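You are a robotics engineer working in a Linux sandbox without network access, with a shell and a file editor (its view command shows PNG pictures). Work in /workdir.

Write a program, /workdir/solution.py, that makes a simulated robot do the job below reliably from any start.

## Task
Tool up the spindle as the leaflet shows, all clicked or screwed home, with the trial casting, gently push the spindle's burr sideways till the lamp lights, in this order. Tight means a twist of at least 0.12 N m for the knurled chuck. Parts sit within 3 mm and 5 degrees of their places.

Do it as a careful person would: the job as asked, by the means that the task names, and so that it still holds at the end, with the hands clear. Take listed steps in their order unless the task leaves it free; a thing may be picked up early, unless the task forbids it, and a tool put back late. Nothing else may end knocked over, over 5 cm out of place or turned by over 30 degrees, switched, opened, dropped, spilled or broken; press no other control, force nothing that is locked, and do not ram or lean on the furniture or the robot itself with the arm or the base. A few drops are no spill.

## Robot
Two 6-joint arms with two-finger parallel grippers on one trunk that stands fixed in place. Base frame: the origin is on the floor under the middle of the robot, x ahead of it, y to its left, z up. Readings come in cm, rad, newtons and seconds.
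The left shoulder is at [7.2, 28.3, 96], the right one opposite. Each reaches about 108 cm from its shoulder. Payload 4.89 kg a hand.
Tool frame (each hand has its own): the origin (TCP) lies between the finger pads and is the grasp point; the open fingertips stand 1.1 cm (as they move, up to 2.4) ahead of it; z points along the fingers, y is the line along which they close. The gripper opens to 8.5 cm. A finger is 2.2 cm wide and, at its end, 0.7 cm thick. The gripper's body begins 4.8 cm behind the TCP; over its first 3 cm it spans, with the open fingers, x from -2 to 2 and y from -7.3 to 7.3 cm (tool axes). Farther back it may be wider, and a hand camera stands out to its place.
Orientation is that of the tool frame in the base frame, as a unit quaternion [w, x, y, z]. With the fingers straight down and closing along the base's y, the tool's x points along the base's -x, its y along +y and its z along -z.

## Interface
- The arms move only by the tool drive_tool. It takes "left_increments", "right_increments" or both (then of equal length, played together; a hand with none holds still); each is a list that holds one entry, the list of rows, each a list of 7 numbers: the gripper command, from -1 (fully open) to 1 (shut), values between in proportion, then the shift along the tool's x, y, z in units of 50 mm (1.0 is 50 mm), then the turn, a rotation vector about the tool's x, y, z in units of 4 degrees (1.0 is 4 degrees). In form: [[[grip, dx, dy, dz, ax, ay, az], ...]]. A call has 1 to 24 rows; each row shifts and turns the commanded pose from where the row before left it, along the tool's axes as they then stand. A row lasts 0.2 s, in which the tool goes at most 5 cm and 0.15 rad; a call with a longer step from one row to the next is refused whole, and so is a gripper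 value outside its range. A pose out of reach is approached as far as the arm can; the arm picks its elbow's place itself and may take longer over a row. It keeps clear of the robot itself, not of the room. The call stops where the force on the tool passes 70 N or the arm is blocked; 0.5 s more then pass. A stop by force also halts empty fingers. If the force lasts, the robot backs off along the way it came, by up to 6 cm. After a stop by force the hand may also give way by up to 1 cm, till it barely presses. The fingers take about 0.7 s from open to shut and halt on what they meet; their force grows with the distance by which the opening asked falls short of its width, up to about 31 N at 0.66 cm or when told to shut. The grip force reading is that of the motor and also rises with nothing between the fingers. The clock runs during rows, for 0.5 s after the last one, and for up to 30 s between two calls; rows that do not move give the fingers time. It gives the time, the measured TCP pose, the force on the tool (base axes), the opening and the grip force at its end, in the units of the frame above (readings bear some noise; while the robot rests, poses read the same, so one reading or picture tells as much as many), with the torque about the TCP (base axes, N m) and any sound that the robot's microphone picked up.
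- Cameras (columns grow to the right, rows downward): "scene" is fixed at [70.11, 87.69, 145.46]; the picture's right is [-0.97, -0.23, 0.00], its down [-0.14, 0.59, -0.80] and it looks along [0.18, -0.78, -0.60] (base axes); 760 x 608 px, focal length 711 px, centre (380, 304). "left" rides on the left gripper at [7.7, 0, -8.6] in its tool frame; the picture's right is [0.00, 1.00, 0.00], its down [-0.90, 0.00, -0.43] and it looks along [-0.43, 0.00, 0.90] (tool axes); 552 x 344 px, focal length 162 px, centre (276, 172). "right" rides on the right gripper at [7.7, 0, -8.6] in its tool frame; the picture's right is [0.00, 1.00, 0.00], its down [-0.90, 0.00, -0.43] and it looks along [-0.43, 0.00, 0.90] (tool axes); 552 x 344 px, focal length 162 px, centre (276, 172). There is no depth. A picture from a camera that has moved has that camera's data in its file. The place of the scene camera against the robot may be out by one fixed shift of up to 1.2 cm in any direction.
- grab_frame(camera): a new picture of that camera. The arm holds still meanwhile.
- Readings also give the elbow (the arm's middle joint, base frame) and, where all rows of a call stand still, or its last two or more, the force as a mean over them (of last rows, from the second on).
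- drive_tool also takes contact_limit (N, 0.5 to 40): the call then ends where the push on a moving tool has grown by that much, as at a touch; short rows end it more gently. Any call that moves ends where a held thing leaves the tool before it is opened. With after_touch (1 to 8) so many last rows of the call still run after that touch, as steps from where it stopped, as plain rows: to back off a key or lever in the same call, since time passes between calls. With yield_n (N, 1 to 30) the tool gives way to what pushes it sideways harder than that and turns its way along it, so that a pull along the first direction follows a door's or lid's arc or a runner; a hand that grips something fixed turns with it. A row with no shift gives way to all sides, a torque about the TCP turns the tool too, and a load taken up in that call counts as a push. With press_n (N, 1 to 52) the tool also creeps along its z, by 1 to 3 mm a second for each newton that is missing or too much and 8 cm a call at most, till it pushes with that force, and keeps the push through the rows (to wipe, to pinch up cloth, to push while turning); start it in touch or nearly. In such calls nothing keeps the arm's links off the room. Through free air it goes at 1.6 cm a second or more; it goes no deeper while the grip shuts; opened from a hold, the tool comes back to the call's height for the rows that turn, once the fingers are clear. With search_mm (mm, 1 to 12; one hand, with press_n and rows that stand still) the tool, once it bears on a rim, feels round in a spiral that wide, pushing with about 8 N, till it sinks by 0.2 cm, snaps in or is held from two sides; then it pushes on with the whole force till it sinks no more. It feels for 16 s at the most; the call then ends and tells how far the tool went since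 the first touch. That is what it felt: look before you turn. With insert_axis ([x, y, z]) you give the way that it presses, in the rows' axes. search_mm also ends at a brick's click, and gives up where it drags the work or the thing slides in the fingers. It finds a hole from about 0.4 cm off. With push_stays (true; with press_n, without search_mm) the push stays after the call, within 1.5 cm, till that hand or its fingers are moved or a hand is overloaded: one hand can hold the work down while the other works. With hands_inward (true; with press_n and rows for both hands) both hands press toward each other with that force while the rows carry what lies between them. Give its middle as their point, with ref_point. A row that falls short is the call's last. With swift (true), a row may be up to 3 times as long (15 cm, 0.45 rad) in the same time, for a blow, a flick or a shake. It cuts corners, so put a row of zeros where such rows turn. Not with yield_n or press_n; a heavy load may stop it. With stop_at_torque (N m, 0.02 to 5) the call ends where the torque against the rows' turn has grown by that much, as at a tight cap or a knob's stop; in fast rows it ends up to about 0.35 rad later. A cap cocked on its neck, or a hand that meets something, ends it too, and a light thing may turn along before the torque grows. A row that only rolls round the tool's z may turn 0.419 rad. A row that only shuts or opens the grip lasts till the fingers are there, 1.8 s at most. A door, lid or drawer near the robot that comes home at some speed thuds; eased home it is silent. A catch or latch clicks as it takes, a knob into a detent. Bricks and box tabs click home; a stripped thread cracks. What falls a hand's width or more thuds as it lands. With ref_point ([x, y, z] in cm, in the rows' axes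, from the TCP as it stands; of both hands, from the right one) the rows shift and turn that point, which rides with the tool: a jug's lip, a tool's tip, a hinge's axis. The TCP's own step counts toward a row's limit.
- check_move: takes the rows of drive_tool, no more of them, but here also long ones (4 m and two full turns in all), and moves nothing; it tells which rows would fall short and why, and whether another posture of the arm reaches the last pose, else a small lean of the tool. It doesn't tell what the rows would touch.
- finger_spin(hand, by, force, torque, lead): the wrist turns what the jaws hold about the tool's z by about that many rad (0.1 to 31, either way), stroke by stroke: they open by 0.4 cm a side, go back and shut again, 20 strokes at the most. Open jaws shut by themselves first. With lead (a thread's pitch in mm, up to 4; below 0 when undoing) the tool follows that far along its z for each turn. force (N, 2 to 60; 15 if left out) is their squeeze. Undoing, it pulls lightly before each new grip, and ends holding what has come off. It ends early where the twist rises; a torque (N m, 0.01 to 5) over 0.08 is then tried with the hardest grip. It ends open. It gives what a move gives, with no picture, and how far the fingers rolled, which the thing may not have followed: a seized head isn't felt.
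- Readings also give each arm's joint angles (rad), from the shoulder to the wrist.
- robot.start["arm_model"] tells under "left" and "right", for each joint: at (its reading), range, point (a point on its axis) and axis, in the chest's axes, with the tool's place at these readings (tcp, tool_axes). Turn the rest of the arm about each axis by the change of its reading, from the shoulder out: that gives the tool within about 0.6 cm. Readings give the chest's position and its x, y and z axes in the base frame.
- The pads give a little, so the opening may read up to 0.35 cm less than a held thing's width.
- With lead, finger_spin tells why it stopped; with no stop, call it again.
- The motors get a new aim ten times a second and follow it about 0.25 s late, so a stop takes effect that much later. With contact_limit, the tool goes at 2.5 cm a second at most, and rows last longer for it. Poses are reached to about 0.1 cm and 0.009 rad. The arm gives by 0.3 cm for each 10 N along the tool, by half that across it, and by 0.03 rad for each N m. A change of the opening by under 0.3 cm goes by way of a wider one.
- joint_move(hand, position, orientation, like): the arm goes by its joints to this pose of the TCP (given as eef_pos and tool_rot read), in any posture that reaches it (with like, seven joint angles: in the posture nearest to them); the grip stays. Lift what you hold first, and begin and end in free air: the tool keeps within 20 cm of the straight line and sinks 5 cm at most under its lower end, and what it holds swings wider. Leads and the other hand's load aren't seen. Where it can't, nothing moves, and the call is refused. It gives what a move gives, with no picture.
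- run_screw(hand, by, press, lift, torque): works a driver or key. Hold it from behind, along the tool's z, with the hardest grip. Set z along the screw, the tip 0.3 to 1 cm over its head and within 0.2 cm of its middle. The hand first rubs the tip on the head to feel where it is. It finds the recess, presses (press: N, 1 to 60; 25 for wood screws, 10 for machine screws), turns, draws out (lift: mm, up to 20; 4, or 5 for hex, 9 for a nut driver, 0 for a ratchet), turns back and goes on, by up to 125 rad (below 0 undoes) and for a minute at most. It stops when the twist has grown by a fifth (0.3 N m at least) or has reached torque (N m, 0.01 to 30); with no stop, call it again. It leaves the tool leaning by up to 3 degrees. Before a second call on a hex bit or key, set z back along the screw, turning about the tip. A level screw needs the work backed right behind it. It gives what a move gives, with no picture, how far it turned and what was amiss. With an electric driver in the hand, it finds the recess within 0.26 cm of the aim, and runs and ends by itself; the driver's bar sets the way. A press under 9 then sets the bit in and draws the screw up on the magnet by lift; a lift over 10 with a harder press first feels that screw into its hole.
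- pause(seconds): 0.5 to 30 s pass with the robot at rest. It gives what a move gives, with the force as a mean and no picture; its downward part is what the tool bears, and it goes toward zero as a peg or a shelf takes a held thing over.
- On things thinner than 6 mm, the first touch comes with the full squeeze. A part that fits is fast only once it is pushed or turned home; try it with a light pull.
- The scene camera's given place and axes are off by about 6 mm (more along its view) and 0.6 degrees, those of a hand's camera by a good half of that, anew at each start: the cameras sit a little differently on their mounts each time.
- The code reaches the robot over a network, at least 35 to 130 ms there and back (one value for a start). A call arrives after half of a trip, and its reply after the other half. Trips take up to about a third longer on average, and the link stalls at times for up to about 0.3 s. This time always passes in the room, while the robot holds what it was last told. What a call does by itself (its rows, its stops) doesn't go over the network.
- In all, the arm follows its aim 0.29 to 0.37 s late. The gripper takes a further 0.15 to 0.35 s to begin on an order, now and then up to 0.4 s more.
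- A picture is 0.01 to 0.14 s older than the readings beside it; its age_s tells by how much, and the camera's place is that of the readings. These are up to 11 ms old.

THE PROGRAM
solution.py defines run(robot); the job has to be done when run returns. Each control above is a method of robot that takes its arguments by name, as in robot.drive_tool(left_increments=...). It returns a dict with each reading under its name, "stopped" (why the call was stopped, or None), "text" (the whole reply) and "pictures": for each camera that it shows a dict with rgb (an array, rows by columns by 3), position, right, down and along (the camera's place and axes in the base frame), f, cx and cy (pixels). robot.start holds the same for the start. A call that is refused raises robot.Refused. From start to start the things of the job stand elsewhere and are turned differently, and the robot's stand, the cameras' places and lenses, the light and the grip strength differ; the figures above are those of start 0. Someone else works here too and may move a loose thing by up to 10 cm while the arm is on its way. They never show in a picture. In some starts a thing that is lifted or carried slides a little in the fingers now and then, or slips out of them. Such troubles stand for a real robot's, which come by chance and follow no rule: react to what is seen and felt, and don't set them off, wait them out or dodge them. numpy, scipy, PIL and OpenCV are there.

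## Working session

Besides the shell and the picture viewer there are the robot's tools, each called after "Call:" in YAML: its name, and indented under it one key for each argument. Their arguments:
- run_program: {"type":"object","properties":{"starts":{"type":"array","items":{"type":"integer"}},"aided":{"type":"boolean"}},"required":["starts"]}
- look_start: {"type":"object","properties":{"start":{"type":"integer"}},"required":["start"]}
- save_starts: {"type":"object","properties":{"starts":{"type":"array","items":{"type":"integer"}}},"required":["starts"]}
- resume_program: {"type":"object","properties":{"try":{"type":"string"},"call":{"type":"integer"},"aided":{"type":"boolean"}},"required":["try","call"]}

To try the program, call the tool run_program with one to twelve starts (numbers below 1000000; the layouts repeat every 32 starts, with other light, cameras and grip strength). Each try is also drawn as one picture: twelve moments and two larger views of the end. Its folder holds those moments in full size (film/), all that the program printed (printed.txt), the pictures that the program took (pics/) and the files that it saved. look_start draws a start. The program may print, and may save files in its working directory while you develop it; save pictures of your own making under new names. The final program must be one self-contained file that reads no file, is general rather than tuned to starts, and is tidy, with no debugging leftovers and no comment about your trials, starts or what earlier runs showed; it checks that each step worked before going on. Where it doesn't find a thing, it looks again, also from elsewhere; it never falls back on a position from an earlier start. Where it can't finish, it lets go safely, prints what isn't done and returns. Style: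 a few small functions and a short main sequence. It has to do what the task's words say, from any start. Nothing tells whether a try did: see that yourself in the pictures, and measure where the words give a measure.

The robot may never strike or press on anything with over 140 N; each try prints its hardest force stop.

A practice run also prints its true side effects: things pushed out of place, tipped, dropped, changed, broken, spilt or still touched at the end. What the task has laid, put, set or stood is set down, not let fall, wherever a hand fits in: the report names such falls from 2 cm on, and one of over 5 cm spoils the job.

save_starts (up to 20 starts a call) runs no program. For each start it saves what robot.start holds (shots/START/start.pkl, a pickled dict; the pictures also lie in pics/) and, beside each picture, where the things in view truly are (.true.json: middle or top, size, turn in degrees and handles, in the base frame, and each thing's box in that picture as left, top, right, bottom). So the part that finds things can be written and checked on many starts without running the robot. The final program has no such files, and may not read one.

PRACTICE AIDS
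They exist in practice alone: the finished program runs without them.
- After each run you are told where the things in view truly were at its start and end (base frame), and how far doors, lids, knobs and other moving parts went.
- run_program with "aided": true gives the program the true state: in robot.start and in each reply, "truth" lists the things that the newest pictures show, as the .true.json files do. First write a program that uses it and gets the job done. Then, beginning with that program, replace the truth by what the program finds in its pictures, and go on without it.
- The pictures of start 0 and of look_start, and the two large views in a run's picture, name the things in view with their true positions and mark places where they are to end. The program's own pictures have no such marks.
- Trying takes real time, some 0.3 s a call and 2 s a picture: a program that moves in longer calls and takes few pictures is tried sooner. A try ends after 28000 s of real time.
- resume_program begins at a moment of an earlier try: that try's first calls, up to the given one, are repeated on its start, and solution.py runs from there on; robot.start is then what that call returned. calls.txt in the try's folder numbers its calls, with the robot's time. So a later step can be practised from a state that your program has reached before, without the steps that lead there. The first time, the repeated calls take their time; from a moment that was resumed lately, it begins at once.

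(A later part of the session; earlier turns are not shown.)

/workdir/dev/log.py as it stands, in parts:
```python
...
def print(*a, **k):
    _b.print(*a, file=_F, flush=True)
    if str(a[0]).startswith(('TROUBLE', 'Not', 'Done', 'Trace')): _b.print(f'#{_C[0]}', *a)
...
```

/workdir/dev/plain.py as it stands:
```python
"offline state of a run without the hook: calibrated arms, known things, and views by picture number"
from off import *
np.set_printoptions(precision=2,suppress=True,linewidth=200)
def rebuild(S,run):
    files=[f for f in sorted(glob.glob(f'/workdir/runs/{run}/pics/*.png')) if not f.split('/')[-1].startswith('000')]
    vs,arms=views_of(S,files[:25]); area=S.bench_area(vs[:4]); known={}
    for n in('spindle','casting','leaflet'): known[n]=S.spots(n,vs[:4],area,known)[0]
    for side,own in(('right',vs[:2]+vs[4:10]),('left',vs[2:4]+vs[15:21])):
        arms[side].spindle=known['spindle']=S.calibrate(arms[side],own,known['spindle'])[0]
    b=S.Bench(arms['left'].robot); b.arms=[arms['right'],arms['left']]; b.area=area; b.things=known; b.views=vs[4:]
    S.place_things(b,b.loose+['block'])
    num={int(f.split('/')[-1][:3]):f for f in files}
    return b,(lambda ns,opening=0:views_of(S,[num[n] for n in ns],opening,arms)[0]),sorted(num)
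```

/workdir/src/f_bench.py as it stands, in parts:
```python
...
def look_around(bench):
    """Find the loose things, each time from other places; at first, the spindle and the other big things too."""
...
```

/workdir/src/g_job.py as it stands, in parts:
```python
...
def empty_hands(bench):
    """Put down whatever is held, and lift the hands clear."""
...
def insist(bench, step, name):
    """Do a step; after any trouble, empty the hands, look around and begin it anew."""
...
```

```bash
cd /workdir; cat dev/bycall.py; for s in 184 190 186 189 180 173; do echo == $s; grep -n grab runs/068_start$s/calls.txt | awk -F'[: ]+' '{printf "%s ", $2}'; echo; done; head -5 runs/068_start184/calls.txt
```

```text
"bycall.py PREFIX start:call,call ...: the pictures taken at these calls"
from off import *
def pic(run,n):
    G=[int(l.split()[0]) for l in open(f'/workdir/runs/{run}/calls.txt') if 'grab' in l]
    return [f for f in sorted(glob.glob(f'/workdir/runs/{run}/pics/*.png')) if '/000_' not in f][G.index(n)]
if __name__=='__main__':
    ims=[]
    for a in sys.argv[2:]:
        k,ns=a.split(':')
        for n in map(int,ns.split(',')):
            f=pic(f'{sys.argv[1]}_start{k}',n); im=np.array(Image.open(f).convert('RGB')); j=json.load(open(f[:-4]+'.json'))
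            cv2.putText(im,f"{k} {n} {np.round(j['position'],1)} {np.round(j['along'],2)}",(4,16),0,0.5,(255,255,0),1); ims.append(im)
    sheet(ims,3)
== 184
4 6 9 11 15 17 19 22 24 26 28 30 32 34 36 39 41 43 46 48 50 53 55 57 59 65 67 69 73 91 93 95 99 121 123 125 129 160 162 164 168 182 184 186 190 194 197 202 
== 190
4 6 9 11 15 17 19 22 24 26 28 30 32 34 36 39 41 43 46 48 50 52 54 56 58 64 72 74 76 78 80 84 86 88 90 96 98 100 104 122 124 126 130 152 154 156 160 189 191 193 197 211 213 215 219 222 225 229 
== 186
4 6 9 11 15 17 19 22 24 26 28 30 32 34 36 39 41 43 46 48 50 53 55 57 59 64 66 68 72 90 92 94 98 120 122 124 128 158 160 162 166 181 183 185 189 201 203 205 207 209 214 216 218 220 224 226 228 241 243 245 247 249 252 254 256 258 261 263 265 269 272 275 280 
== 189
4 6 9 11 15 17 19 22 24 26 28 30 32 34 36 39 41 43 46 48 50 53 55 57 59 65 67 75 77 79 81 83 87 89 91 93 100 102 104 108 125 127 129 133 155 157 159 163 191 193 195 199 213 215 217 221 224 227 231 
== 180
4 6 9 11 15 17 19 22 24 26 28 30 32 34 36 39 41 43 46 48 50 53 55 57 59 65 67 69 73 92 100 102 104 106 108 113 115 117 119 125 127 129 133 154 156 158 162 193 195 197 201 215 217 219 223 225 228 232 
== 173
4 6 9 11 15 17 19 22 24 26 28 30 32 34 36 39 41 43 46 48 50 52 54 56 58 65 67 69 73 83 85 87 89 91 95 97 99 101 107 109 111 115 133 135 137 141 166 168 170 174 203 205 207 211 225 227 229 233 237 240 253 255 257 259 261 264 266 268 270 273 275 277 281 284 
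1 4.0 s drive_tool
2 7.5 s drive_tool
3 10.5 s drive_tool
4 10.5 s grab_frame
5 12.8 s drive_tool
```

```bash
cd /workdir/dev; python3 bycall.py 068 184:194,197 190:64,222,225 186:189,201,228,241 189:65,67 180:92 173:73,83,253
```

```text
(no output)
```

View /workdir/dev/v.png

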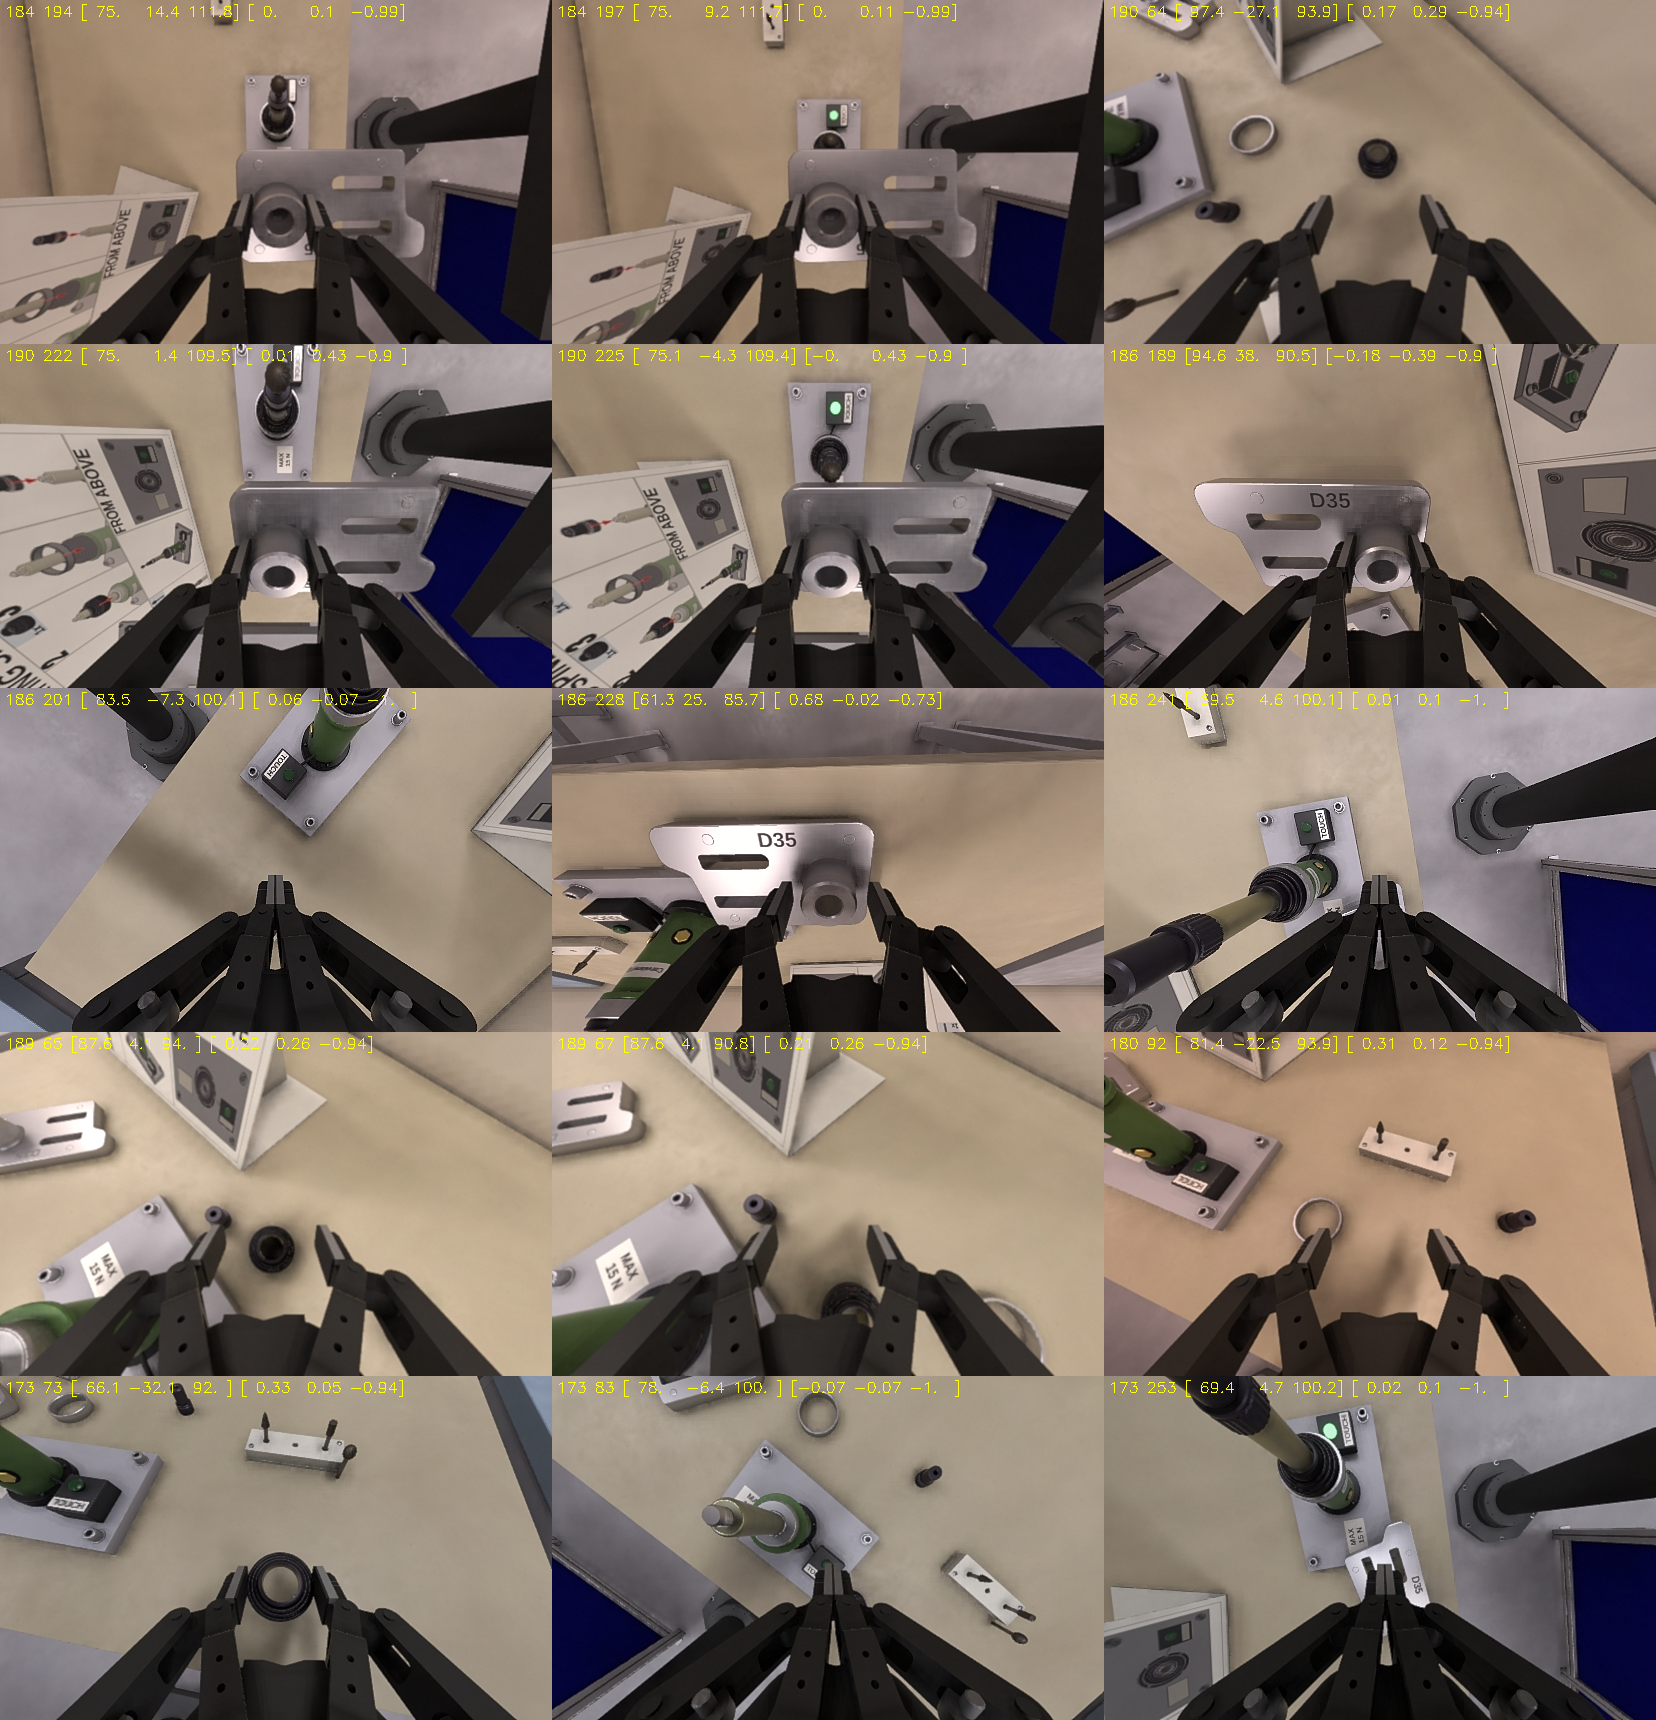

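```bash
cd /workdir; cat dev/mk2.py; sed -n 118,175p runs/067_start173/calls.txt | tr '\n' ';'; echo; sed -n 226,242p runs/068_start186/calls.txt; cat runs/067_start173/printed.txt
```

```text
"mk2.py RUN SCRIPT loose...: like mk.py, for runs without the hook"
from plain import *
import base64,zlib,pickle
run,script=sys.argv[1:3]; loose=sys.argv[3:]
S=lib('abcdefg'); b,views,nums=rebuild(S,run)
ls=lambda f:[np.asarray(x).tolist() for x in f]
places={'casting':ls(b.things['casting'])}
for n in('boot','ring','chuck','burr'):
    if n not in loose: b.things[n]=S.standing(b.things['spindle'].at(S.SEAT[n]*S.UP))
st=dict(area=np.packbits(b.area).tobytes(),shape=b.area.shape,things={n:ls(f) for n,f in b.things.items()},loose=loose,places=places,
    arms={a.side:dict(mount=a.mount.tolist(),colour=a.bench_colour.tolist(),spindle=ls(a.spindle)) for a in b.arms})
s0=pickle.load(open('/workdir/shots/0/start.pkl','rb'))
st['model']={s:{'point':np.asarray(s0['arm_model'][s]['point']).tolist()} for s in('left','right')}
code=''.join(open(f).read() for f in sorted(glob.glob('/workdir/src/*.py')))+open('/workdir/dev/log.py').read()
code+=f"\nimport base64,zlib\n_ST=_pk.loads(zlib.decompress(base64.b64decode({base64.b64encode(zlib.compress(pickle.dumps(st)))!r})))\n"+'''
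def _run(robot):
    robot.start.setdefault('arm_model',_ST['model']); b=Bench(robot); F=lambda f:Frame(np.array(f[0]),np.array(f[1]))
    b.area=np.unpackbits(np.frombuffer(_ST['area'],np.uint8))[:np.prod(_ST['shape'])].reshape(_ST['shape'])>0
    b.things={n:F(f) for n,f in _ST['things'].items()}; b.loose=_ST['loose']; b.places={n:F(f) for n,f in _ST['places'].items()}
    for a in b.arms:
        q=_ST['arms'][a.side]; a.mount,a.bench_colour,a.spindle=np.array(q['mount']),np.array(q['colour']),F(q['spindle'])
    _S[0]=b.things['spindle'].p; go(b)
'''+open('/workdir/dev/'+script).read()
open('/workdir/solution.py','w').write(code); print({n:np.round(f[0],1) for n,f in st['things'].items()})
118 238.1 s drive_tool;119 240.6 s drive_tool;120 247.1 s drive_tool;121 252.7 s drive_tool;122 254.2 s drive_tool;123 254.3 s grab_frame;124 256.4 s drive_tool;125 256.5 s grab_frame;126 258.3 s drive_tool;127 258.3 s grab_frame;128 259.3 s joint_move;129 260.8 s drive_tool;130 261.9 s drive_tool;131 262.8 s drive_tool;132 264.3 s drive_tool;133 267.3 s drive_tool;134 268.6 s drive_tool;135 269.5 s drive_tool;136 270.4 s drive_tool;137 272.3 s drive_tool;138 274.9 s drive_tool;139 275.0 s grab_frame;140 277.4 s drive_tool;141 277.4 s grab_frame;142 279.6 s drive_tool;143 279.6 s grab_frame;144 282.2 s drive_tool;145 282.3 s grab_frame;146 284.8 s drive_tool;147 284.9 s grab_frame;148 290.8 s drive_tool;149 296.6 s drive_tool;150 297.5 s drive_tool;151 297.5 s grab_frame;152 300.1 s drive_tool;153 300.2 s grab_frame;154 302.8 s drive_tool;155 302.8 s grab_frame;156 305.2 s drive_tool;157 305.2 s grab_frame;158 314.7 s drive_tool;159 316.1 s drive_tool;160 317.7 s drive_tool;161 317.7 s grab_frame;162 319.7 s drive_tool;163 319.7 s grab_frame;164 321.5 s drive_tool;165 321.5 s grab_frame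;166 322.5 s joint_move;167 323.8 s drive_tool;168 325.0 s drive_tool;169 325.0 s grab_frame;170 326.2 s drive_tool;171 327.1 s drive_tool;172 328.0 s drive_tool;173 329.0 s drive_tool;174 330.5 s drive_tool;175 331.8 s drive_tool;
226 551.2 s grab_frame
227 553.0 s drive_tool
228 553.1 s grab_frame
229 554.1 s joint_move
230 556.1 s drive_tool
231 558.2 s drive_tool
232 559.1 s drive_tool
233 560.1 s drive_tool
234 561.0 s drive_tool
235 562.0 s drive_tool
236 563.4 s drive_tool
237 566.1 s drive_tool
238 567.5 s drive_tool
239 570.7 s drive_tool
240 575.5 s drive_tool
241 575.5 s grab_frame
242 577.9 s drive_tool
Not done, because the left arm has no free way: screw the chuck tight, click the burr home, push the burr till the lamp lights, put the casting back.
```

```bash
cd /workdir; cat src/f_bench.py
```

```text
# ---------------------------------------------------------------- moving about the bench

LENS = np.array([7.7, 0, -8.6])
# Points to look at, which between them cover each arm's half of the bench.
SCAN = {"right": [(74, -4), (73, -22), (73, -38), (96, -38), (96, -15)],
        "left": [(96, 10), (96, 32), (75, 34), (74, 16)]}


class Bench:
    """The two arms, and what is known of the things within their reach."""

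    def __init__(self, robot):
        self.arms = [Arm(robot, "right"), Arm(robot, "left")]
        self.things, self.places, self.views, self.tried, self.area = {}, {}, [], [], None
        self.loose, self.screwed, self.last_click = ["boot", "ring", "chuck", "burr", "casting"], 0.0, None
        self.shifts = cycle([0 * UP, *(7 * level(np.arange(0, 1000, 137)))])

    def under(self, point):
        """The point of the bench top or of the spindle's plate that lies under this one."""
        on_plate = (np.abs(self.things["spindle"].local(point)[:2]) < [11, 7]).all()
        return np.r_[point[:2], BENCH_TOP + 1.4 * on_plate]

    def clearance(self, arm, pose, opening, handled=()):
        """The least gap between the arm and the room; below zero if the pose is out of reach.

        The fingers and their load may touch the handled things, and the fingertips the bench top.
        """
        tool = pose.frame
        elbow, end, inner, outer, _, excess = arm.links(tool)
        if excess > arm.allowed_excess:
            return -1.0
        tips, fingers, body = hand_spheres(opening)
        near = np.vstack([tips, fingers] + ([spheres(BULK[arm.load.name], arm.load.frame)] if arm.load else []))
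        hand = np.vstack([near, body])
        centres = np.vstack([tool.at(hand[:, :3]), outer, inner, (inner + end) / 2, np.linspace(end, elbow, 5)])
        radii = np.r_[hand[:, 3], 6.5, 6.5, 6, 7.5, [5.5] * 4]
        gaps = [(centres[:, 2] - radii)[len(tips):] - BENCH_TOP + 0.5]
        for name, frame in self.things.items():
            gaps.append((distance(BULK[name], frame.local(centres)) - radii)[len(near) * (name in handled):])
        return np.concatenate(gaps).min()

    def route(self, arm, start, goal):
        """Poses that lead up and across to above the goal, as low and as straight as is free; None if none do."""
        heights = np.arange(max(min(start.p[2], goal.p[2]), BENCH_TOP + 10), 117, 3)
        wound = arm.roll_between(start, goal) > 180
        for margin, long_way, pull, height in product((2, 0.8), (wound, not wound), (0, 12, 24), heights):
            high = [pose.at_height(max(height, pose.p[2])) for pose in (start, goal)]
            first, last = arm.above(start, height), arm.above(goal, height)
            near = [pose.shifted(pull * unit((arm.base - pose.p) * [1, 1, 0])) for pose in high]
            near = [pose._replace(tilt=0) if long_way else pose for pose in near]
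            across = line(first, near[0]) + line(*near, long_way) + line(near[1], last)
            if all(self.clearance(arm, pose, arm.opening) > margin for pose in across[::-1]):
                return line(start, first) + across
        return None

    def kept_low(self, arm, poses, goal):
        """The same way at a carrying pace: as low over the bench as there is room, and high only at the spindle."""
        low, high = sorted([arm.frame.p[2], goal.p[2]])
        heights = []
        for pose in poses:
            tries = np.arange(high if np.linalg.norm((pose.p - arm.spindle.p)[:2]) < 14 else low, 117)
            free = (z for z in tries if self.clearance(arm, pose.at_height(z), arm.opening) > 2)
            heights.append(next(free, pose.p[2]))
        poses = [arm.pose, *map(Pose.at_height, poses, ndimage.maximum_filter1d(heights, 3))]
        return [pose for start, end in zip(poses, poses[1:]) for pose in line(start, end, step=2.1)]

    def travel(self, arm, goal):
        """Take the arm to this pose, with the other arm out of the way."""
        for other in self.arms:
            if other is not arm and np.linalg.norm(other.frame.p - other.rest.p) > 3:
                self.move(other, other.rest)
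        self.move(arm, goal)

    def move(self, arm, goal):
        """Take the arm to this pose by a free way, going the last stretch with care."""
        poses = self.route(arm, arm.pose, goal)
        if poses is None:
            raise Trouble(f"the {arm.side} arm has no free way")
        if arm.load:
            poses = self.kept_low(arm, poses, goal)
        arm.follow(poses)
        if not arm.stopped and abs(poses[-1].p[2] - goal.p[2]) > 0.5:
            arm.follow(line(arm.pose, poses[-1]) + line(poses[-1], goal), contact_limit=8)
        if arm.stopped or np.linalg.norm(arm.frame.p - goal.p) > 2:
            raise Trouble(f"the {arm.side} arm did not arrive ({arm.stopped})")

    def viewpoint(self, arm, point, heading, ahead, aside, heights, tilts):
        """The first free pose whose camera has the point so far ahead of it and to its left; None if none is."""
        below = point - ahead * level(heading) - aside * level(heading + 90)
        for height, tilt in product(heights, tilts):
            pose = Pose(np.zeros(3), heading, tilt)
            pose = pose.shifted(below + height * UP - pose.frame.at(LENS))
            if self.clearance(arm, pose, 0) > 3:
                return pose
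        return None

    def view_from(self, arm, poses):
        """Take a picture from the first of these poses to which there is a way."""
        for pose in filter(None, poses):
            if self.route(arm, arm.pose, pose):
                self.travel(arm, pose)
                self.views.append(arm.look())
                return


def first_look(bench, shift):
    """Find the big things from high above, looking again from elsewhere while one is missing."""
    for arm in bench.arms[::-1]:
        bench.move(arm, arm.rest)
    for x, aside in ((76, 5), (72, 17), (72, -7)):
        for arm in bench.arms:
            for y in (-28, -2):
                arm.follow(line(arm.pose, Pose(np.array([x, y * arm.inward + aside + shift[1], 107]), 180, -12)))
                bench.views.append(arm.look())
            arm.follow(line(arm.pose, arm.rest))
        bench.area, bench.things = bench_area(bench.views), {}
        for name in ("spindle", "casting", "leaflet"):
            for frame in spots(name, bench.views, bench.area, bench.things)[:1]:
                bench.things[name] = frame
        if len(bench.things) == 3:
            break
    if "spindle" not in bench.things:
        raise Trouble("the spindle was not found")


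def circle_spindle(bench, arm):
    """Look at the spindle from sides as far apart as the arm's reach allows, and calibrate its camera on it."""
    foot = bench.things["spindle"].p
    outward = bearing(foot - arm.base)
    for turn, ahead, aside in ((-35, 8, 3), (-35, 2, -8), (-90, 5, 6), (90, 5, -6), (35, 2, 8), (35, 8, -3)):
        headings = nearest_to(outward + turn)
        poses = (bench.viewpoint(arm, foot, heading, ahead, aside, (31, 35), (35, 45)) for heading in headings)
        bench.view_from(arm, poses)
    spindle, share = calibrate(arm, [view for view in bench.views if view.arm is arm], bench.things["spindle"])
    if share < 0.35:
        raise Trouble("the spindle does not show clearly")
    arm.spindle = bench.things["spindle"] = spindle


def scan(bench, arm, shift):
    """Look down on the arm's half of the bench, from as near and with as little turning as may be."""
    def cost(pose):
        return arm.roll_between(arm.pose, pose) + 18 * pose.p[2] + 3 * pose.tilt

    for x, y in SCAN[arm.side]:
        point = [x, y, BENCH_TOP] + shift
        poses = [bench.viewpoint(arm, point, heading, 4, 0, (26, 32, 38), (20, 35, 50)) for heading in HEADINGS]
        bench.view_from(arm, sorted(filter(None, poses), key=cost))


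def place_things(bench, names):
    """Find these things in the latest views; one that does not show counts as being where it was last seen."""
    known = {name: frame for name, frame in bench.things.items() if name not in names}
    for name in (name for name in PATTERNS if name in names):
        roughs = [spot._replace(p=bench.under(spot.p)) for spot in spots(name, bench.views, bench.area, known)]
        share, frame = locate(name, bench.views, roughs)
        if share > 0.42:
            known[name] = frame
    bench.things.update(known)


def look_around(bench):
    """Find the loose things, each time from other places; at first, the spindle and the other big things too."""
    bench.views, shift = [], next(bench.shifts)
    at_first = any(arm.spindle is None for arm in bench.arms)
    if at_first:
        first_look(bench, shift)
    distant = len(bench.views)
    for arm in bench.arms:
        if at_first:
            circle_spindle(bench, arm)
        scan(bench, arm, shift)
    del bench.views[:distant]
    place_things(bench, bench.loose + ([] if "block" in bench.things else ["block"]))
```

```bash
cd /workdir/dev; cat log.py; ls -t *.py | head -20; grep -l "def go(b)" *.py | xargs ls -t | head -2 | xargs tail -n 20
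```

```text
# ======== development logging
import time as _time, traceback as _tb
import builtins as _b, pickle as _pk
_F = open('log.txt', 'w'); _LOOKS = []
def print(*a, **k):
    _b.print(*a, file=_F, flush=True)
    if str(a[0]).startswith(('TROUBLE', 'Not', 'Done', 'Trace')): _b.print(f'#{_C[0]}', *a)
np.set_printoptions(precision=2, suppress=True, linewidth=220)
_N = dict(boot='rubber boot', ring='clamp ring', chuck='knurled chuck', burr='round burr', casting='trial casting', spindle='test spindle')
_H = dict(boot=1.6, ring=0.55, chuck=1.58, burr=2.37, casting=2.3, spindle=5.45)
_T, _C = {}, [0]
def _err(name, frame):
    t = _T.get(_N.get(name))
    if t is None or frame is None: return 'no truth'
    return f"err {frame.at(_H[name] * UP) - t['centre']} tilt est {np.degrees(np.arccos(np.clip(frame.axes[2, 2], -1, 1))):.1f} true {t.get('tilt')}"
_plain_call = Arm.call
def _trouble(self, *a): Exception.__init__(self, *a); print('TROUBLE', str(a[0])[:110])
Trouble.__init__ = _trouble
def _call(self, control, **arguments):
    r = _plain_call(self, control, **arguments); _C[0] += 1; self.force = np.array(r[self.side + '_ft_force'])
    extra = [l for l in r['text'].split('\n') if not l.startswith(("left_", "right_", "chest", "t:", "right joints", "left joints"))]
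    how = ' '.join(f'{k[:5]}={v}' for k, v in arguments.items() if k in ('press_n', 'yield_n', 'search_mm', 'contact_limit', 'by', 'torque'))
    if self.load or extra or how:
        n = len(arguments.get(self.side + '_increments', [[]])[0])
        foot = '' if not self.load else f"foot {self.frame.carry(self.load.frame).p - self.spindle.p}"
        print(f"  #{_C[0]} t{r['t']:.1f} {self.side[0]} {control[:5]}{n} {how or ''} p{self.frame.p} h{self.pose.heading:.0f} t{self.pose.tilt:.0f} F{self.force} w{self.opening} {foot}", ' / '.join(extra))
    return r
def _look(self):
    r = self.robot.grab_frame(camera=self.side); _C[0] += 1
    _T.clear(); _T.update({t['name']: t for t in r.get('truth') or []})
    _ALL.update(_T)
    if self.load:
        t = _T.get(_N[self.load.name])
        if t: print(f"  #{_C[0]} look: held {self.load.name} true-spindle {np.array(t['centre']) - _S[0] if _S[0] is not None else ''} tilt {t.get('tilt')} in tool {self.frame.local(np.array(t['centre']))}")
    elif self.spindle is not None and np.linalg.norm((self.frame.p - self.spindle.p)[:2]) < 4:
        print(f"  #{_C[0]} look:", [(k, t['centre'], t.get('tilt')) for k, t in _T.items() if np.linalg.norm((np.array(t['centre']) - self.spindle.p)[:2]) < 3 and 'gimbal' not in k], [t['now'] for t in _T.values() if 'now' in t])
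    if 'test spindle' in _T: _S[0] = np.array(_T['test spindle']['centre']) * [1, 1, 0] + 74 * UP
    pic = r["pictures"][self.side]
    _LOOKS.append(dict(call=_C[0], side=self.side, frame=tuple(self.frame), opening=self.opening, mount=self.mount.copy(), colour=self.bench_colour,
                       load=self.load and (self.load.name, tuple(self.load.frame)), spindle=self.spindle and tuple(self.spindle), truth=dict(_T),
                       position=list(pic['position']), by=_tb.extract_stack()[-2].name))
    return View(self, pic)
_S, _ALL = [None], {}
Arm.call, Arm.look = _call, _look
def _wrap(fname, after):
    f = globals()[fname]
    def g(*a, **k):
        r = f(*a, **k); after(r, *a, **k); return r
    globals()[fname] = g
_wrap('refined', lambda r, name, views, *a, **k: len(views) == 1 and _tb.extract_stack()[-3].name in ('pick', 'inspect_load') and print(f"  #{_C[0]} fit {name} share {r.share:.2f}", _err(name, r.frame)))
_wrap('calibrate', lambda r, arm, *a: print('calib', arm.side, round(r[1], 2), r[0].p - (_S[0] if _S[0] is not None else 0), arm.mount * [1, 1, 1, 57, 57, 57]))
_wrap('locate', lambda r, name, *a: print('locate', name, round(r.share, 2), r.frame and r.frame.p, r.frame and r.frame.axes[:, 2], 'true', _ALL.get(_N.get(name), {}).get('centre'), _ALL.get(_N.get(name), {}).get('tilt')))
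_wrap('best_grasp', lambda r, bench, name, f: r and print(f'#{_C[0]} grasp', name, r[0].side, round(r[1].heading), r[1].lean, r[1].depth))
_wrap('better_place', lambda r, bench, arm, load, pose, op, tips: print(f'#{_C[0]} pinch', arm.side, round(wrap(pose.heading - bearing(bench.things[load.name].axes[:, 2]))), pose.tilt, round(op, 1), r and r.p))
_wrap('rise', lambda r, arm, h: _tb.extract_stack()[-3].name in ('put_on', 'screw_on') and arm.look())
_wrap('check_grip', lambda r, arm: _tb.extract_stack()[-3].name == 'put_on' and arm.look())
_run = run
def run(robot):
    try: _run(robot)
    except Exception: print(_tb.format_exc())
    _pk.dump(_LOOKS, open('looks.pkl', 'wb'))
solution_068.py
t47.py
t46.py
t45.py
solution_067.py
bycall.py
t44.py
solution_066.py
x20.py
log.py
t43.py
t42.py
t41.py
x19.py
t40.py
t39.py
t38.py
t37.py
x18.py
x15b.py
==> x20.py <==
ATTEMPTS = 2
def go(b):
    try: insist(b, put_on, 'ring'); print('Done ring')
    except Trouble as e: print('Not done', e)
    empty_hands(b)

==> x17.py <==
def go(b):
    arm=b.arms[0]; del b.things['boot']; mid=arm.frame.at([0.1,-0.06,1.2]); arm.load=Load('boot',arm.frame.relative(standing(mid-1.6*UP))); arm.look()
    for force in (4,7,10,14,20):
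        if not arm.clicked: creep(arm,force,yield_n=1.5); arm.look()
    print('Done',arm.clicked,force)
```

```bash
cd /workdir/dev; cat > x21.py <<'E'
ATTEMPTS = 4
def go(b):
    try:
        empty_hands(b); look_around(b); insist(b, screw_on, 'chuck'); print('Done chuck')
    except Trouble as e: print('Not done', e)
    empty_hands(b)
E
python3 mk2.py 067_start173 x21.py chuck burr casting
```

```text
{'spindle': array([75.1, -2. , 74. ]), 'casting': array([84.1, 23. , 74. ]), 'leaflet': array([110.2,  29.2,  74. ]), 'boot': array([75.1, -2. , 83.9]), 'block': array([ 86.5, -31. ,  74. ]), 'ring': array([75.1, -2. , 83.9]), 'chuck': array([ 93. , -12.3,  74. ]), 'burr': array([ 83.7, -37.4,  74. ])}
```

Call:
resume_program:
  try: "067_start173"
  call: 136
  aided: true

```text
start 173: the program ran to its end; ended at 507 s after 74 calls; force stops 0; side effects: none; picture: runs/069_start173/film.png
truly, at the start (base frame, cm): rubber boot middle [67.4, -32.1, 75.6], turned 91.0 degrees; clamp ring middle [89.7, 5.6, 74.5], turned -173.0 degrees; knurled chuck middle [93.0, -12.3, 75.6], turned -8.0 degrees; round burr middle [83.7, -37.4, 76.4], turned -156.0 degrees; trial casting middle [84.1, 23.0, 76.3], turned -35.0 degrees; test spindle middle [75.0, -2.0, 79.4], turned -90.0 degrees; test spindle nose middle [75.0, -2.0, 88.5], turned to 0.0 degrees (shut -4.0, open 4.0); test spindle gimbal middle [75.0, -2.0, 84.6], turned to 0.0 degrees (shut -4.0, open 4.0)
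truly, at the end (base frame, cm): rubber boot middle [75.0, -2.0, 85.5], turned 131.0 degrees; clamp ring middle [75.0, -2.0, 84.5], turned 164.0 degrees; knurled chuck middle [75.0, -2.0, 93.5], turned -107.0 degrees; round burr middle [83.7, -37.4, 76.4], turned -156.0 degrees; trial casting middle [84.1, 23.0, 76.3], turned -35.0 degrees; test spindle middle [75.0, -2.0, 79.4], turned -90.0 degrees; test spindle nose middle [75.0, -2.0, 88.5], turned to -0.0 degrees (shut -4.0, open 4.0); tapered burr middle [86.5, -27.0, 76.9], turned -90.0 degrees; barrel burr middle [86.5, -35.0, 76.8], turned -90.0 degrees
truly, parts that move: test spindle nose turns from -4 (shut) to 4 (open) degrees: 0 at the start, -0.1 to 0.2 on the way, -0 at the end; test spindle gimbal turns from -4 (shut) to 4 (open) degrees: 0 at the start, -0.1 to 0.2 on the way, -0 at the end
#68 Done chuck
```

```bash
cd /workdir; cp dev/solution_068.py solution.py; cmp solution.py <(cat src/*.py) && echo clean; grep -E "locate|grasp|pinch|TROUBLE|Done|finge" runs/069_start173/log.txt | cut -c1-260
```

```text
clean
locate casting 0.89 [84.14 22.97 74.  ] [0. 0. 1.] true [84.1, 23.0, 76.3] 0
locate chuck 0.77 [90.7  -8.56 75.35] [-0.52  0.84 -0.14] true [89.9, -7.3, 75.2] 98
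locate burr 0.94 [ 83.69 -37.35  74.  ] [0. 0. 1.] true [83.7, -37.4, 76.4] 0
#26 grasp chuck left 122 65 2
  #64 t451.5 r finge0 by=20 torqu=0.18 p[74.96 -2.02 94.18] h51 t-1 F[-0.3  0.3 -0.1] w3.56  fingers rolled: 17.977 / strokes: 7
  #65 t497.6 r finge0 by=20 torqu=0.18 p[75.01 -1.92 94.03] h-122 t0 F[-0.1  1.   0.1] w3.56  fingers rolled: 7.069 / strokes: 5 / stopped: the twist at the wrist rose to the torque asked for
Done chuck
```

Call:
run_program:
  starts: [191,192,193,194,195,196,197,198,199,200,201,202]

```text
start 191: the program ran to its end; ended at 615 s after 254 calls; force stops 0; side effects: none; picture: runs/070_start191/film.png
truly, at the start (base frame, cm): rubber boot middle [79.8, -21.6, 75.6], turned -129.0 degrees; clamp ring middle [99.0, 4.9, 74.5], turned -109.0 degrees; knurled chuck middle [92.2, -27.5, 75.6], turned 51.0 degrees; round burr middle [80.5, -7.6, 76.4], turned -129.0 degrees; trial casting middle [78.3, 27.8, 76.3], turned 162.0 degrees; test spindle middle [75.0, 8.0, 79.4], turned -90.0 degrees; test spindle nose middle [75.0, 8.0, 88.5], turned to 0.0 degrees (shut -4.0, open 4.0); test spindle gimbal middle [75.0, 8.0, 84.6], turned to 0.0 degrees (shut -4.0, open 4.0); barrel burr middle [86.5, -25.0, 76.8], turned -90.0 degrees; tapered burr middle [86.5, -17.0, 76.9], turned -90.0 degrees
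truly, at the end (base frame, cm): rubber boot middle [75.0, 8.0, 85.5], turned -99.0 degrees; clamp ring middle [75.0, 8.0, 84.5], turned -110.0 degrees; knurled chuck middle [75.0, 8.0, 93.5], turned 86.0 degrees; round burr middle [75.0, 8.0, 95.7], turned -109.0 degrees; trial casting middle [78.3, 27.7, 76.3], turned 163.0 degrees; test spindle middle [75.0, 8.0, 79.4], turned -90.0 degrees
truly, parts that move: test spindle nose turns from -4 (shut) to 4 (open) degrees: 0 at the start, -0.1 to 0.2 on the way, 0 at the end; test spindle gimbal turns from -4 (shut) to 4 (open) degrees: 0 at the start, -0.2 to 1.2 on the way, -0 at the end

start 192: the program ran to its end; ended at 518 s after 214 calls; force stops 0; side effects: none; picture: runs/070_start192/film.png
truly, at the start (base frame, cm): rubber boot middle [72.2, -27.5, 75.6], turned -175.0 degrees; clamp ring middle [72.8, -14.9, 74.5], turned 118.0 degrees; knurled chuck middle [97.0, 13.2, 75.6], turned -36.0 degrees; round burr middle [90.0, 15.4, 76.4], turned 91.0 degrees; trial casting middle [85.8, 27.5, 76.3], turned 173.0 degrees; test spindle middle [80.0, 8.0, 79.4], turned -90.0 degrees; test spindle nose middle [80.0, 8.0, 88.5], turned to 0.0 degrees (shut -4.0, open 4.0); test spindle gimbal middle [80.0, 8.0, 84.6], turned to 0.0 degrees (shut -4.0, open 4.0)
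truly, at the end (base frame, cm): rubber boot middle [80.0, 8.0, 85.5], turned -145.0 degrees; clamp ring middle [80.0, 8.0, 84.5], turned 138.0 degrees; knurled chuck middle [80.0, 8.0, 93.5], turned -38.0 degrees; round burr middle [80.0, 8.0, 95.7], turned 91.0 degrees; trial casting middle [85.9, 27.4, 76.3], turned 173.0 degrees; test spindle middle [80.0, 8.0, 79.4], turned -90.0 degrees
truly, parts that move: test spindle nose turns from -4 (shut) to 4 (open) degrees: 0 at the start, -0.3 to 0.2 on the way, -0 at the end; test spindle gimbal turns from -4 (shut) to 4 (open) degrees: 0 at the start, -0.3 to 1.1 on the way, -0.1 at the end

start 193: the program ran to its end; ended at 548 s after 217 calls; force stops 0; side effects: none; picture: runs/070_start193/film.png
truly, at the start (base frame, cm): rubber boot middle [75.3, -12.7, 75.6], turned 40.0 degrees; clamp ring middle [95.4, -8.4, 74.5], turned -51.0 degrees; knurled chuck middle [66.3, -28.7, 75.6], turned -77.0 degrees; round burr middle [74.2, -25.1, 76.4], turned -161.0 degrees; trial casting middle [74.0, 26.6, 76.3], turned 179.0 degrees; test spindle middle [75.0, 8.0, 79.4], turned -90.0 degrees; test spindle nose middle [75.0, 8.0, 88.5], turned to 0.0 degrees (shut -4.0, open 4.0); barrel burr middle [86.5, -25.0, 76.8], turned -90.0 degrees; tapered burr middle [86.5, -17.0, 76.9], turned -90.0 degrees
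truly, at the end (base frame, cm): rubber boot middle [75.0, 8.0, 85.5], turned 60.0 degrees; clamp ring middle [75.0, 8.0, 84.5], turned -51.0 degrees; knurled chuck middle [75.0, 8.0, 93.5], turned -40.0 degrees; round burr middle [75.0, 8.0, 95.7], turned -131.0 degrees; trial casting middle [74.0, 27.0, 76.3], turned 178.0 degrees; test spindle middle [75.0, 8.0, 79.4], turned -90.0 degrees
truly, parts that move: test spindle nose turns from -4 (shut) to 4 (open) degrees: 0 at the start, -0.4 to 0.2 on the way, -0 at the end; test spindle gimbal turns from -4 (shut) to 4 (open) degrees: 0 at the start, -0.3 to 1.1 on the way, 1.1 at the end

start 194: the program ran to its end; ended at 780 s after 336 calls; force stops 0; side effects: none; picture: runs/070_start194/film.png
truly, at the start (base frame, cm): rubber boot middle [99.9, -12.0, 75.6], turned 36.0 degrees; clamp ring middle [72.5, -34.9, 74.5], turned -151.0 degrees; knurled chuck middle [98.0, -21.9, 75.6], turned 8.0 degrees; round burr middle [92.9, -33.2, 75.6], turned -81.0 degrees; trial casting middle [90.0, 38.1, 76.3], turned -176.0 degrees; test spindle middle [80.0, 3.0, 79.4], turned -90.0 degrees; test spindle nose middle [80.0, 3.0, 88.5], turned to 0.0 degrees (shut -4.0, open 4.0); test spindle gimbal middle [80.0, 3.0, 84.6], turned to 0.0 degrees (shut -4.0, open 4.0)
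truly, at the end (base frame, cm): rubber boot middle [80.0, 3.0, 85.5], turned 8.0 degrees; clamp ring middle [80.0, 3.0, 84.5], turned -114.0 degrees; knurled chuck middle [80.0, 3.0, 93.5], turned 11.0 degrees; round burr middle [80.0, 3.0, 95.7], turned -96.0 degrees; trial casting middle [89.9, 38.2, 76.3], turned -175.0 degrees; test spindle middle [80.0, 3.0, 79.4], turned -90.0 degrees
truly, parts that move: test spindle nose turns from -4 (shut) to 4 (open) degrees: 0 at the start, -0.4 to 0.3 on the way, -0 at the end; test spindle gimbal turns from -4 (shut) to 4 (open) degrees: 0 at the start, -0.2 to 1.5 on the way, -0.1 at the end

start 195: the program ran to its end; ended at 705 s after 311 calls; force stops 0; side effects: none; picture: runs/070_start195/film.png
truly, at the start (base frame, cm): rubber boot middle [73.7, -36.8, 75.6], turned 129.0 degrees; clamp ring middle [87.0, -45.6, 74.5], turned -104.0 degrees; knurled chuck middle [107.0, -32.9, 75.6], turned 116.0 degrees; round burr middle [84.6, -16.3, 76.4], turned -100.0 degrees; trial casting middle [86.5, 23.7, 76.3], turned 26.0 degrees; test spindle middle [80.0, -2.0, 79.4], turned -90.0 degrees; test spindle nose middle [80.0, -2.0, 88.5], turned to 0.0 degrees (shut -4.0, open 4.0); barrel burr middle [91.5, -35.0, 76.8], turned -90.0 degrees
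truly, at the end (base frame, cm): rubber boot middle [80.0, -2.0, 85.5], turned 169.0 degrees; clamp ring middle [80.0, -2.0, 84.5], turned -52.0 degrees; knurled chuck middle [80.0, -2.0, 93.5], turned 147.0 degrees; round burr middle [80.0, -2.0, 95.7], turned -100.0 degrees; trial casting middle [86.7, 24.0, 76.3], turned 26.0 degrees; test spindle middle [80.0, -2.0, 79.4], turned -90.0 degrees
truly, parts that move: test spindle nose turns from -4 (shut) to 4 (open) degrees: 0 at the start, -0.4 to 0.3 on the way, -0 at the end; test spindle gimbal turns from -4 (shut) to 4 (open) degrees: 0 at the start, 0 to 1 on the way, 1 at the end

start 196: the program ran to its end; ended at 520 s after 212 calls; force stops 0; side effects: none; picture: runs/070_start196/film.png
truly, at the start (base frame, cm): rubber boot middle [72.0, -26.1, 75.6], turned -24.0 degrees; clamp ring middle [90.1, -3.7, 74.5], turned -95.0 degrees; knurled chuck middle [79.1, -32.5, 75.6], turned 74.0 degrees; round burr middle [85.1, -24.0, 76.4], turned 161.0 degrees; trial casting middle [86.1, 22.9, 76.3], turned -116.0 degrees; test spindle middle [75.0, -2.0, 79.4], turned -90.0 degrees; test spindle nose middle [75.0, -2.0, 88.5], turned to 0.0 degrees (shut -4.0, open 4.0); test spindle gimbal middle [75.0, -2.0, 84.6], turned to 0.0 degrees (shut -4.0, open 4.0); barrel burr middle [86.5, -35.0, 76.8], turned -90.0 degrees
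truly, at the end (base frame, cm): rubber boot middle [75.0, -2.0, 85.5], turned 5.0 degrees; clamp ring middle [75.0, -2.0, 84.5], turned -95.0 degrees; knurled chuck middle [75.0, -2.0, 93.5], turned 123.0 degrees; round burr middle [75.0, -2.0, 95.7], turned 161.0 degrees; trial casting middle [86.1, 23.0, 76.3], turned -116.0 degrees; test spindle middle [75.0, -2.0, 79.4], turned -90.0 degrees
truly, parts that move: test spindle nose turns from -4 (shut) to 4 (open) degrees: 0 at the start, -0.7 to 0.2 on the way, -0 at the end; test spindle gimbal turns from -4 (shut) to 4 (open) degrees: 0 at the start, -0.3 to 1 on the way, -0.1 at the end

start 197: the program ran to its end; ended at 788 s after 343 calls; force stops 0; side effects: none; picture: runs/070_start197/film.png
truly, at the start (base frame, cm): rubber boot middle [77.5, -16.7, 75.6], turned -59.0 degrees; clamp ring middle [92.2, 5.1, 74.5], turned -7.0 degrees; knurled chuck middle [98.5, 2.1, 75.6], turned -174.0 degrees; round burr middle [78.0, 2.4, 76.4], turned 5.0 degrees; trial casting middle [81.6, 44.6, 76.3], turned -50.0 degrees; test spindle middle [80.0, 18.0, 79.4], turned -90.0 degrees; test spindle nose middle [80.0, 18.0, 88.5], turned to 0.0 degrees (shut -4.0, open 4.0); test spindle gimbal middle [80.0, 18.0, 84.6], turned to 0.0 degrees (shut -4.0, open 4.0)
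truly, at the end (base frame, cm): rubber boot middle [80.0, 18.0, 85.5], turned -24.0 degrees; clamp ring middle [80.0, 18.0, 84.5], turned -10.0 degrees; knurled chuck middle [80.0, 18.0, 93.5], turned -136.0 degrees; round burr middle [80.0, 18.0, 95.7], turned 5.0 degrees; trial casting middle [81.6, 44.5, 76.3], turned -49.0 degrees; test spindle middle [80.0, 18.0, 79.4], turned -90.0 degrees
truly, parts that move: test spindle nose turns from -4 (shut) to 4 (open) degrees: 0 at the start, -0.4 to 0.4 on the way, -0 at the end; test spindle gimbal turns from -4 (shut) to 4 (open) degrees: 0 at the start, -0.1 to 1.2 on the way, -0.1 at the end

start 198: the program ran to its end; ended at 533 s after 215 calls; force stops 0; side effects: none; picture: runs/070_start198/film.png
truly, at the start (base frame, cm): rubber boot middle [71.7, -35.3, 75.6], turned -40.0 degrees; knurled chuck middle [93.7, -15.1, 75.6], turned -132.0 degrees; round burr middle [63.9, -5.7, 76.4], turned 78.0 degrees; trial casting middle [81.9, 30.2, 76.3], turned 27.0 degrees; test spindle middle [75.0, 8.0, 79.4], turned -90.0 degrees; test spindle nose middle [75.0, 8.0, 88.5], turned to 0.0 degrees (shut -4.0, open 4.0)
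truly, at the end (base frame, cm): rubber boot middle [75.0, 8.0, 85.5], turned 1.0 degrees; clamp ring middle [75.0, 8.0, 84.5], turned -114.0 degrees; knurled chuck middle [75.0, 8.0, 93.5], turned -106.0 degrees; round burr middle [75.0, 8.0, 95.7], turned 88.0 degrees; trial casting middle [82.0, 30.2, 76.3], turned 27.0 degrees; test spindle middle [75.0, 8.0, 79.4], turned -90.0 degrees
truly, parts that move: test spindle nose turns from -4 (shut) to 4 (open) degrees: 0 at the start, -0.3 to 0.3 on the way, -0 at the end; test spindle gimbal turns from -4 (shut) to 4 (open) degrees: 0 at the start, -0.3 to 1.1 on the way, 1.1 at the end

start 199: the program ran to its end; ended at 536 s after 215 calls; force stops 0; side effects: none; picture: runs/070_start199/film.png
truly, at the start (base frame, cm): rubber boot middle [76.9, -21.0, 75.6], turned -50.0 degrees; clamp ring middle [95.5, 1.4, 74.5], turned 107.0 degrees; knurled chuck middle [77.1, -8.6, 75.6], turned -15.0 degrees; round burr middle [77.3, -2.4, 76.4], turned -37.0 degrees; trial casting middle [79.9, 40.0, 76.3], turned -88.0 degrees; test spindle middle [80.0, 13.0, 79.4], turned -90.0 degrees; test spindle nose middle [80.0, 13.0, 88.5], turned to 0.0 degrees (shut -4.0, open 4.0); barrel burr middle [91.5, -20.0, 76.8], turned -90.0 degrees; tapered burr middle [91.5, -12.0, 76.9], turned -90.0 degrees
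truly, at the end (base frame, cm): rubber boot middle [80.0, 13.0, 85.5], turned -21.0 degrees; clamp ring middle [80.0, 13.0, 84.5], turned 118.0 degrees; knurled chuck middle [80.0, 13.0, 93.5], turned 6.0 degrees; round burr middle [80.0, 13.0, 95.7], turned -37.0 degrees; trial casting middle [80.0, 39.8, 76.3], turned -89.0 degrees; test spindle middle [80.0, 13.0, 79.4], turned -90.0 degrees
truly, parts that move: test spindle nose turns from -4 (shut) to 4 (open) degrees: 0 at the start, -0.4 to 0.3 on the way, 0 at the end; test spindle gimbal turns from -4 (shut) to 4 (open) degrees: 0 at the start, -0.3 to 0.4 on the way, -0 at the end

start 200: the program ran to its end; ended at 1221 s after 613 calls; force stops 0; side effects: none; picture: runs/070_start200/film.png
truly, at the start (base frame, cm): rubber boot middle [75.5, -35.3, 75.6], turned 144.0 degrees; clamp ring middle [76.0, -14.9, 74.5], turned 43.0 degrees; knurled chuck middle [67.4, -12.7, 75.6], turned 113.0 degrees; round burr middle [90.8, -11.4, 76.4], turned -15.0 degrees; trial casting middle [79.3, 35.3, 76.3], turned -13.0 degrees; test spindle middle [75.0, 8.0, 79.4], turned -90.0 degrees; test spindle nose middle [75.0, 8.0, 88.5], turned to 0.0 degrees (shut -4.0, open 4.0)
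truly, at the end (base frame, cm): rubber boot middle [76.1, -15.0, 75.6], turned -174.0 degrees; clamp ring middle [75.0, 8.0, 84.5], turned 46.0 degrees; knurled chuck middle [67.4, -12.7, 75.6], turned 113.0 degrees; round burr middle [90.8, -11.4, 76.4], turned -15.0 degrees; trial casting middle [79.3, 35.3, 76.3], turned -13.0 degrees; test spindle middle [75.0, 8.0, 79.4], turned -90.0 degrees
truly, parts that move: test spindle nose turns from -4 (shut) to 4 (open) degrees: 0 at the start, 0 to 0.4 on the way, 0 at the end; test spindle gimbal turns from -4 (shut) to 4 (open) degrees: 0 at the start, -0.4 to 0.3 on the way, -0 at the end
Not done, because the boot has left its seat: click the ring home, screw the chuck tight, click the burr home, push the burr till the lamp lights, put the casting back.

start 201: the program ran to its end; ended at 557 s after 214 calls; force stops 0; side effects: none; picture: runs/070_start201/film.png
truly, at the start (base frame, cm): rubber boot middle [88.2, 14.2, 75.6], turned -172.0 degrees; clamp ring middle [76.1, -9.0, 74.5], turned 151.0 degrees; knurled chuck middle [76.7, 1.0, 75.6], turned -19.0 degrees; round burr middle [85.9, -26.0, 76.4], turned -136.0 degrees; trial casting middle [73.0, 41.3, 76.3], turned -161.0 degrees; test spindle middle [75.0, 18.0, 79.4], turned -90.0 degrees; test spindle nose middle [75.0, 18.0, 88.5], turned to 0.0 degrees (shut -4.0, open 4.0); barrel burr middle [86.5, -15.0, 76.8], turned -90.0 degrees; tapered burr middle [86.5, -7.0, 76.9], turned -90.0 degrees
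truly, at the end (base frame, cm): rubber boot middle [75.0, 18.0, 85.5], turned -172.0 degrees; clamp ring middle [75.0, 18.0, 84.5], turned -179.0 degrees; knurled chuck middle [75.0, 18.0, 93.5], turned 6.0 degrees; round burr middle [75.0, 18.0, 95.7], turned -96.0 degrees; trial casting middle [72.9, 41.4, 76.3], turned -161.0 degrees; test spindle middle [75.0, 18.0, 79.4], turned -90.0 degrees
truly, parts that move: test spindle nose turns from -4 (shut) to 4 (open) degrees: 0 at the start, -0.2 to 0.2 on the way, 0 at the end; test spindle gimbal turns from -4 (shut) to 4 (open) degrees: 0 at the start, 0 to 1 on the way, 1 at the end

start 202: the program ran to its end; ended at 553 s after 218 calls; force stops 0; side effects: none; picture: runs/070_start202/film.png
truly, at the start (base frame, cm): rubber boot middle [92.0, 24.8, 75.6], turned -168.0 degrees; clamp ring middle [92.9, 14.8, 74.5], turned -16.0 degrees; knurled chuck middle [76.0, -29.8, 75.6], turned 31.0 degrees; round burr middle [70.4, -11.9, 76.4], turned -145.0 degrees; trial casting middle [74.8, 40.0, 76.3], turned -13.0 degrees; test spindle middle [75.0, 18.0, 79.4], turned -90.0 degrees; test spindle nose middle [75.0, 18.0, 88.5], turned to 0.0 degrees (shut -4.0, open 4.0); barrel burr middle [86.5, -15.0, 76.8], turned -90.0 degrees
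truly, at the end (base frame, cm): rubber boot middle [75.0, 18.0, 85.5], turned -168.0 degrees; clamp ring middle [75.0, 18.0, 84.5], turned -16.0 degrees; knurled chuck middle [75.0, 18.0, 93.5], turned 75.0 degrees; round burr middle [75.0, 18.0, 95.7], turned -145.0 degrees; trial casting middle [74.8, 40.1, 76.3], turned -13.0 degrees; test spindle middle [75.0, 18.0, 79.4], turned -90.0 degrees
truly, parts that move: test spindle nose turns from -4 (shut) to 4 (open) degrees: 0 at the start, -0.4 to 0.2 on the way, -0 at the end; test spindle gimbal turns from -4 (shut) to 4 (open) degrees: 0 at the start, 0 to 1 on the way, 1 at the end
```

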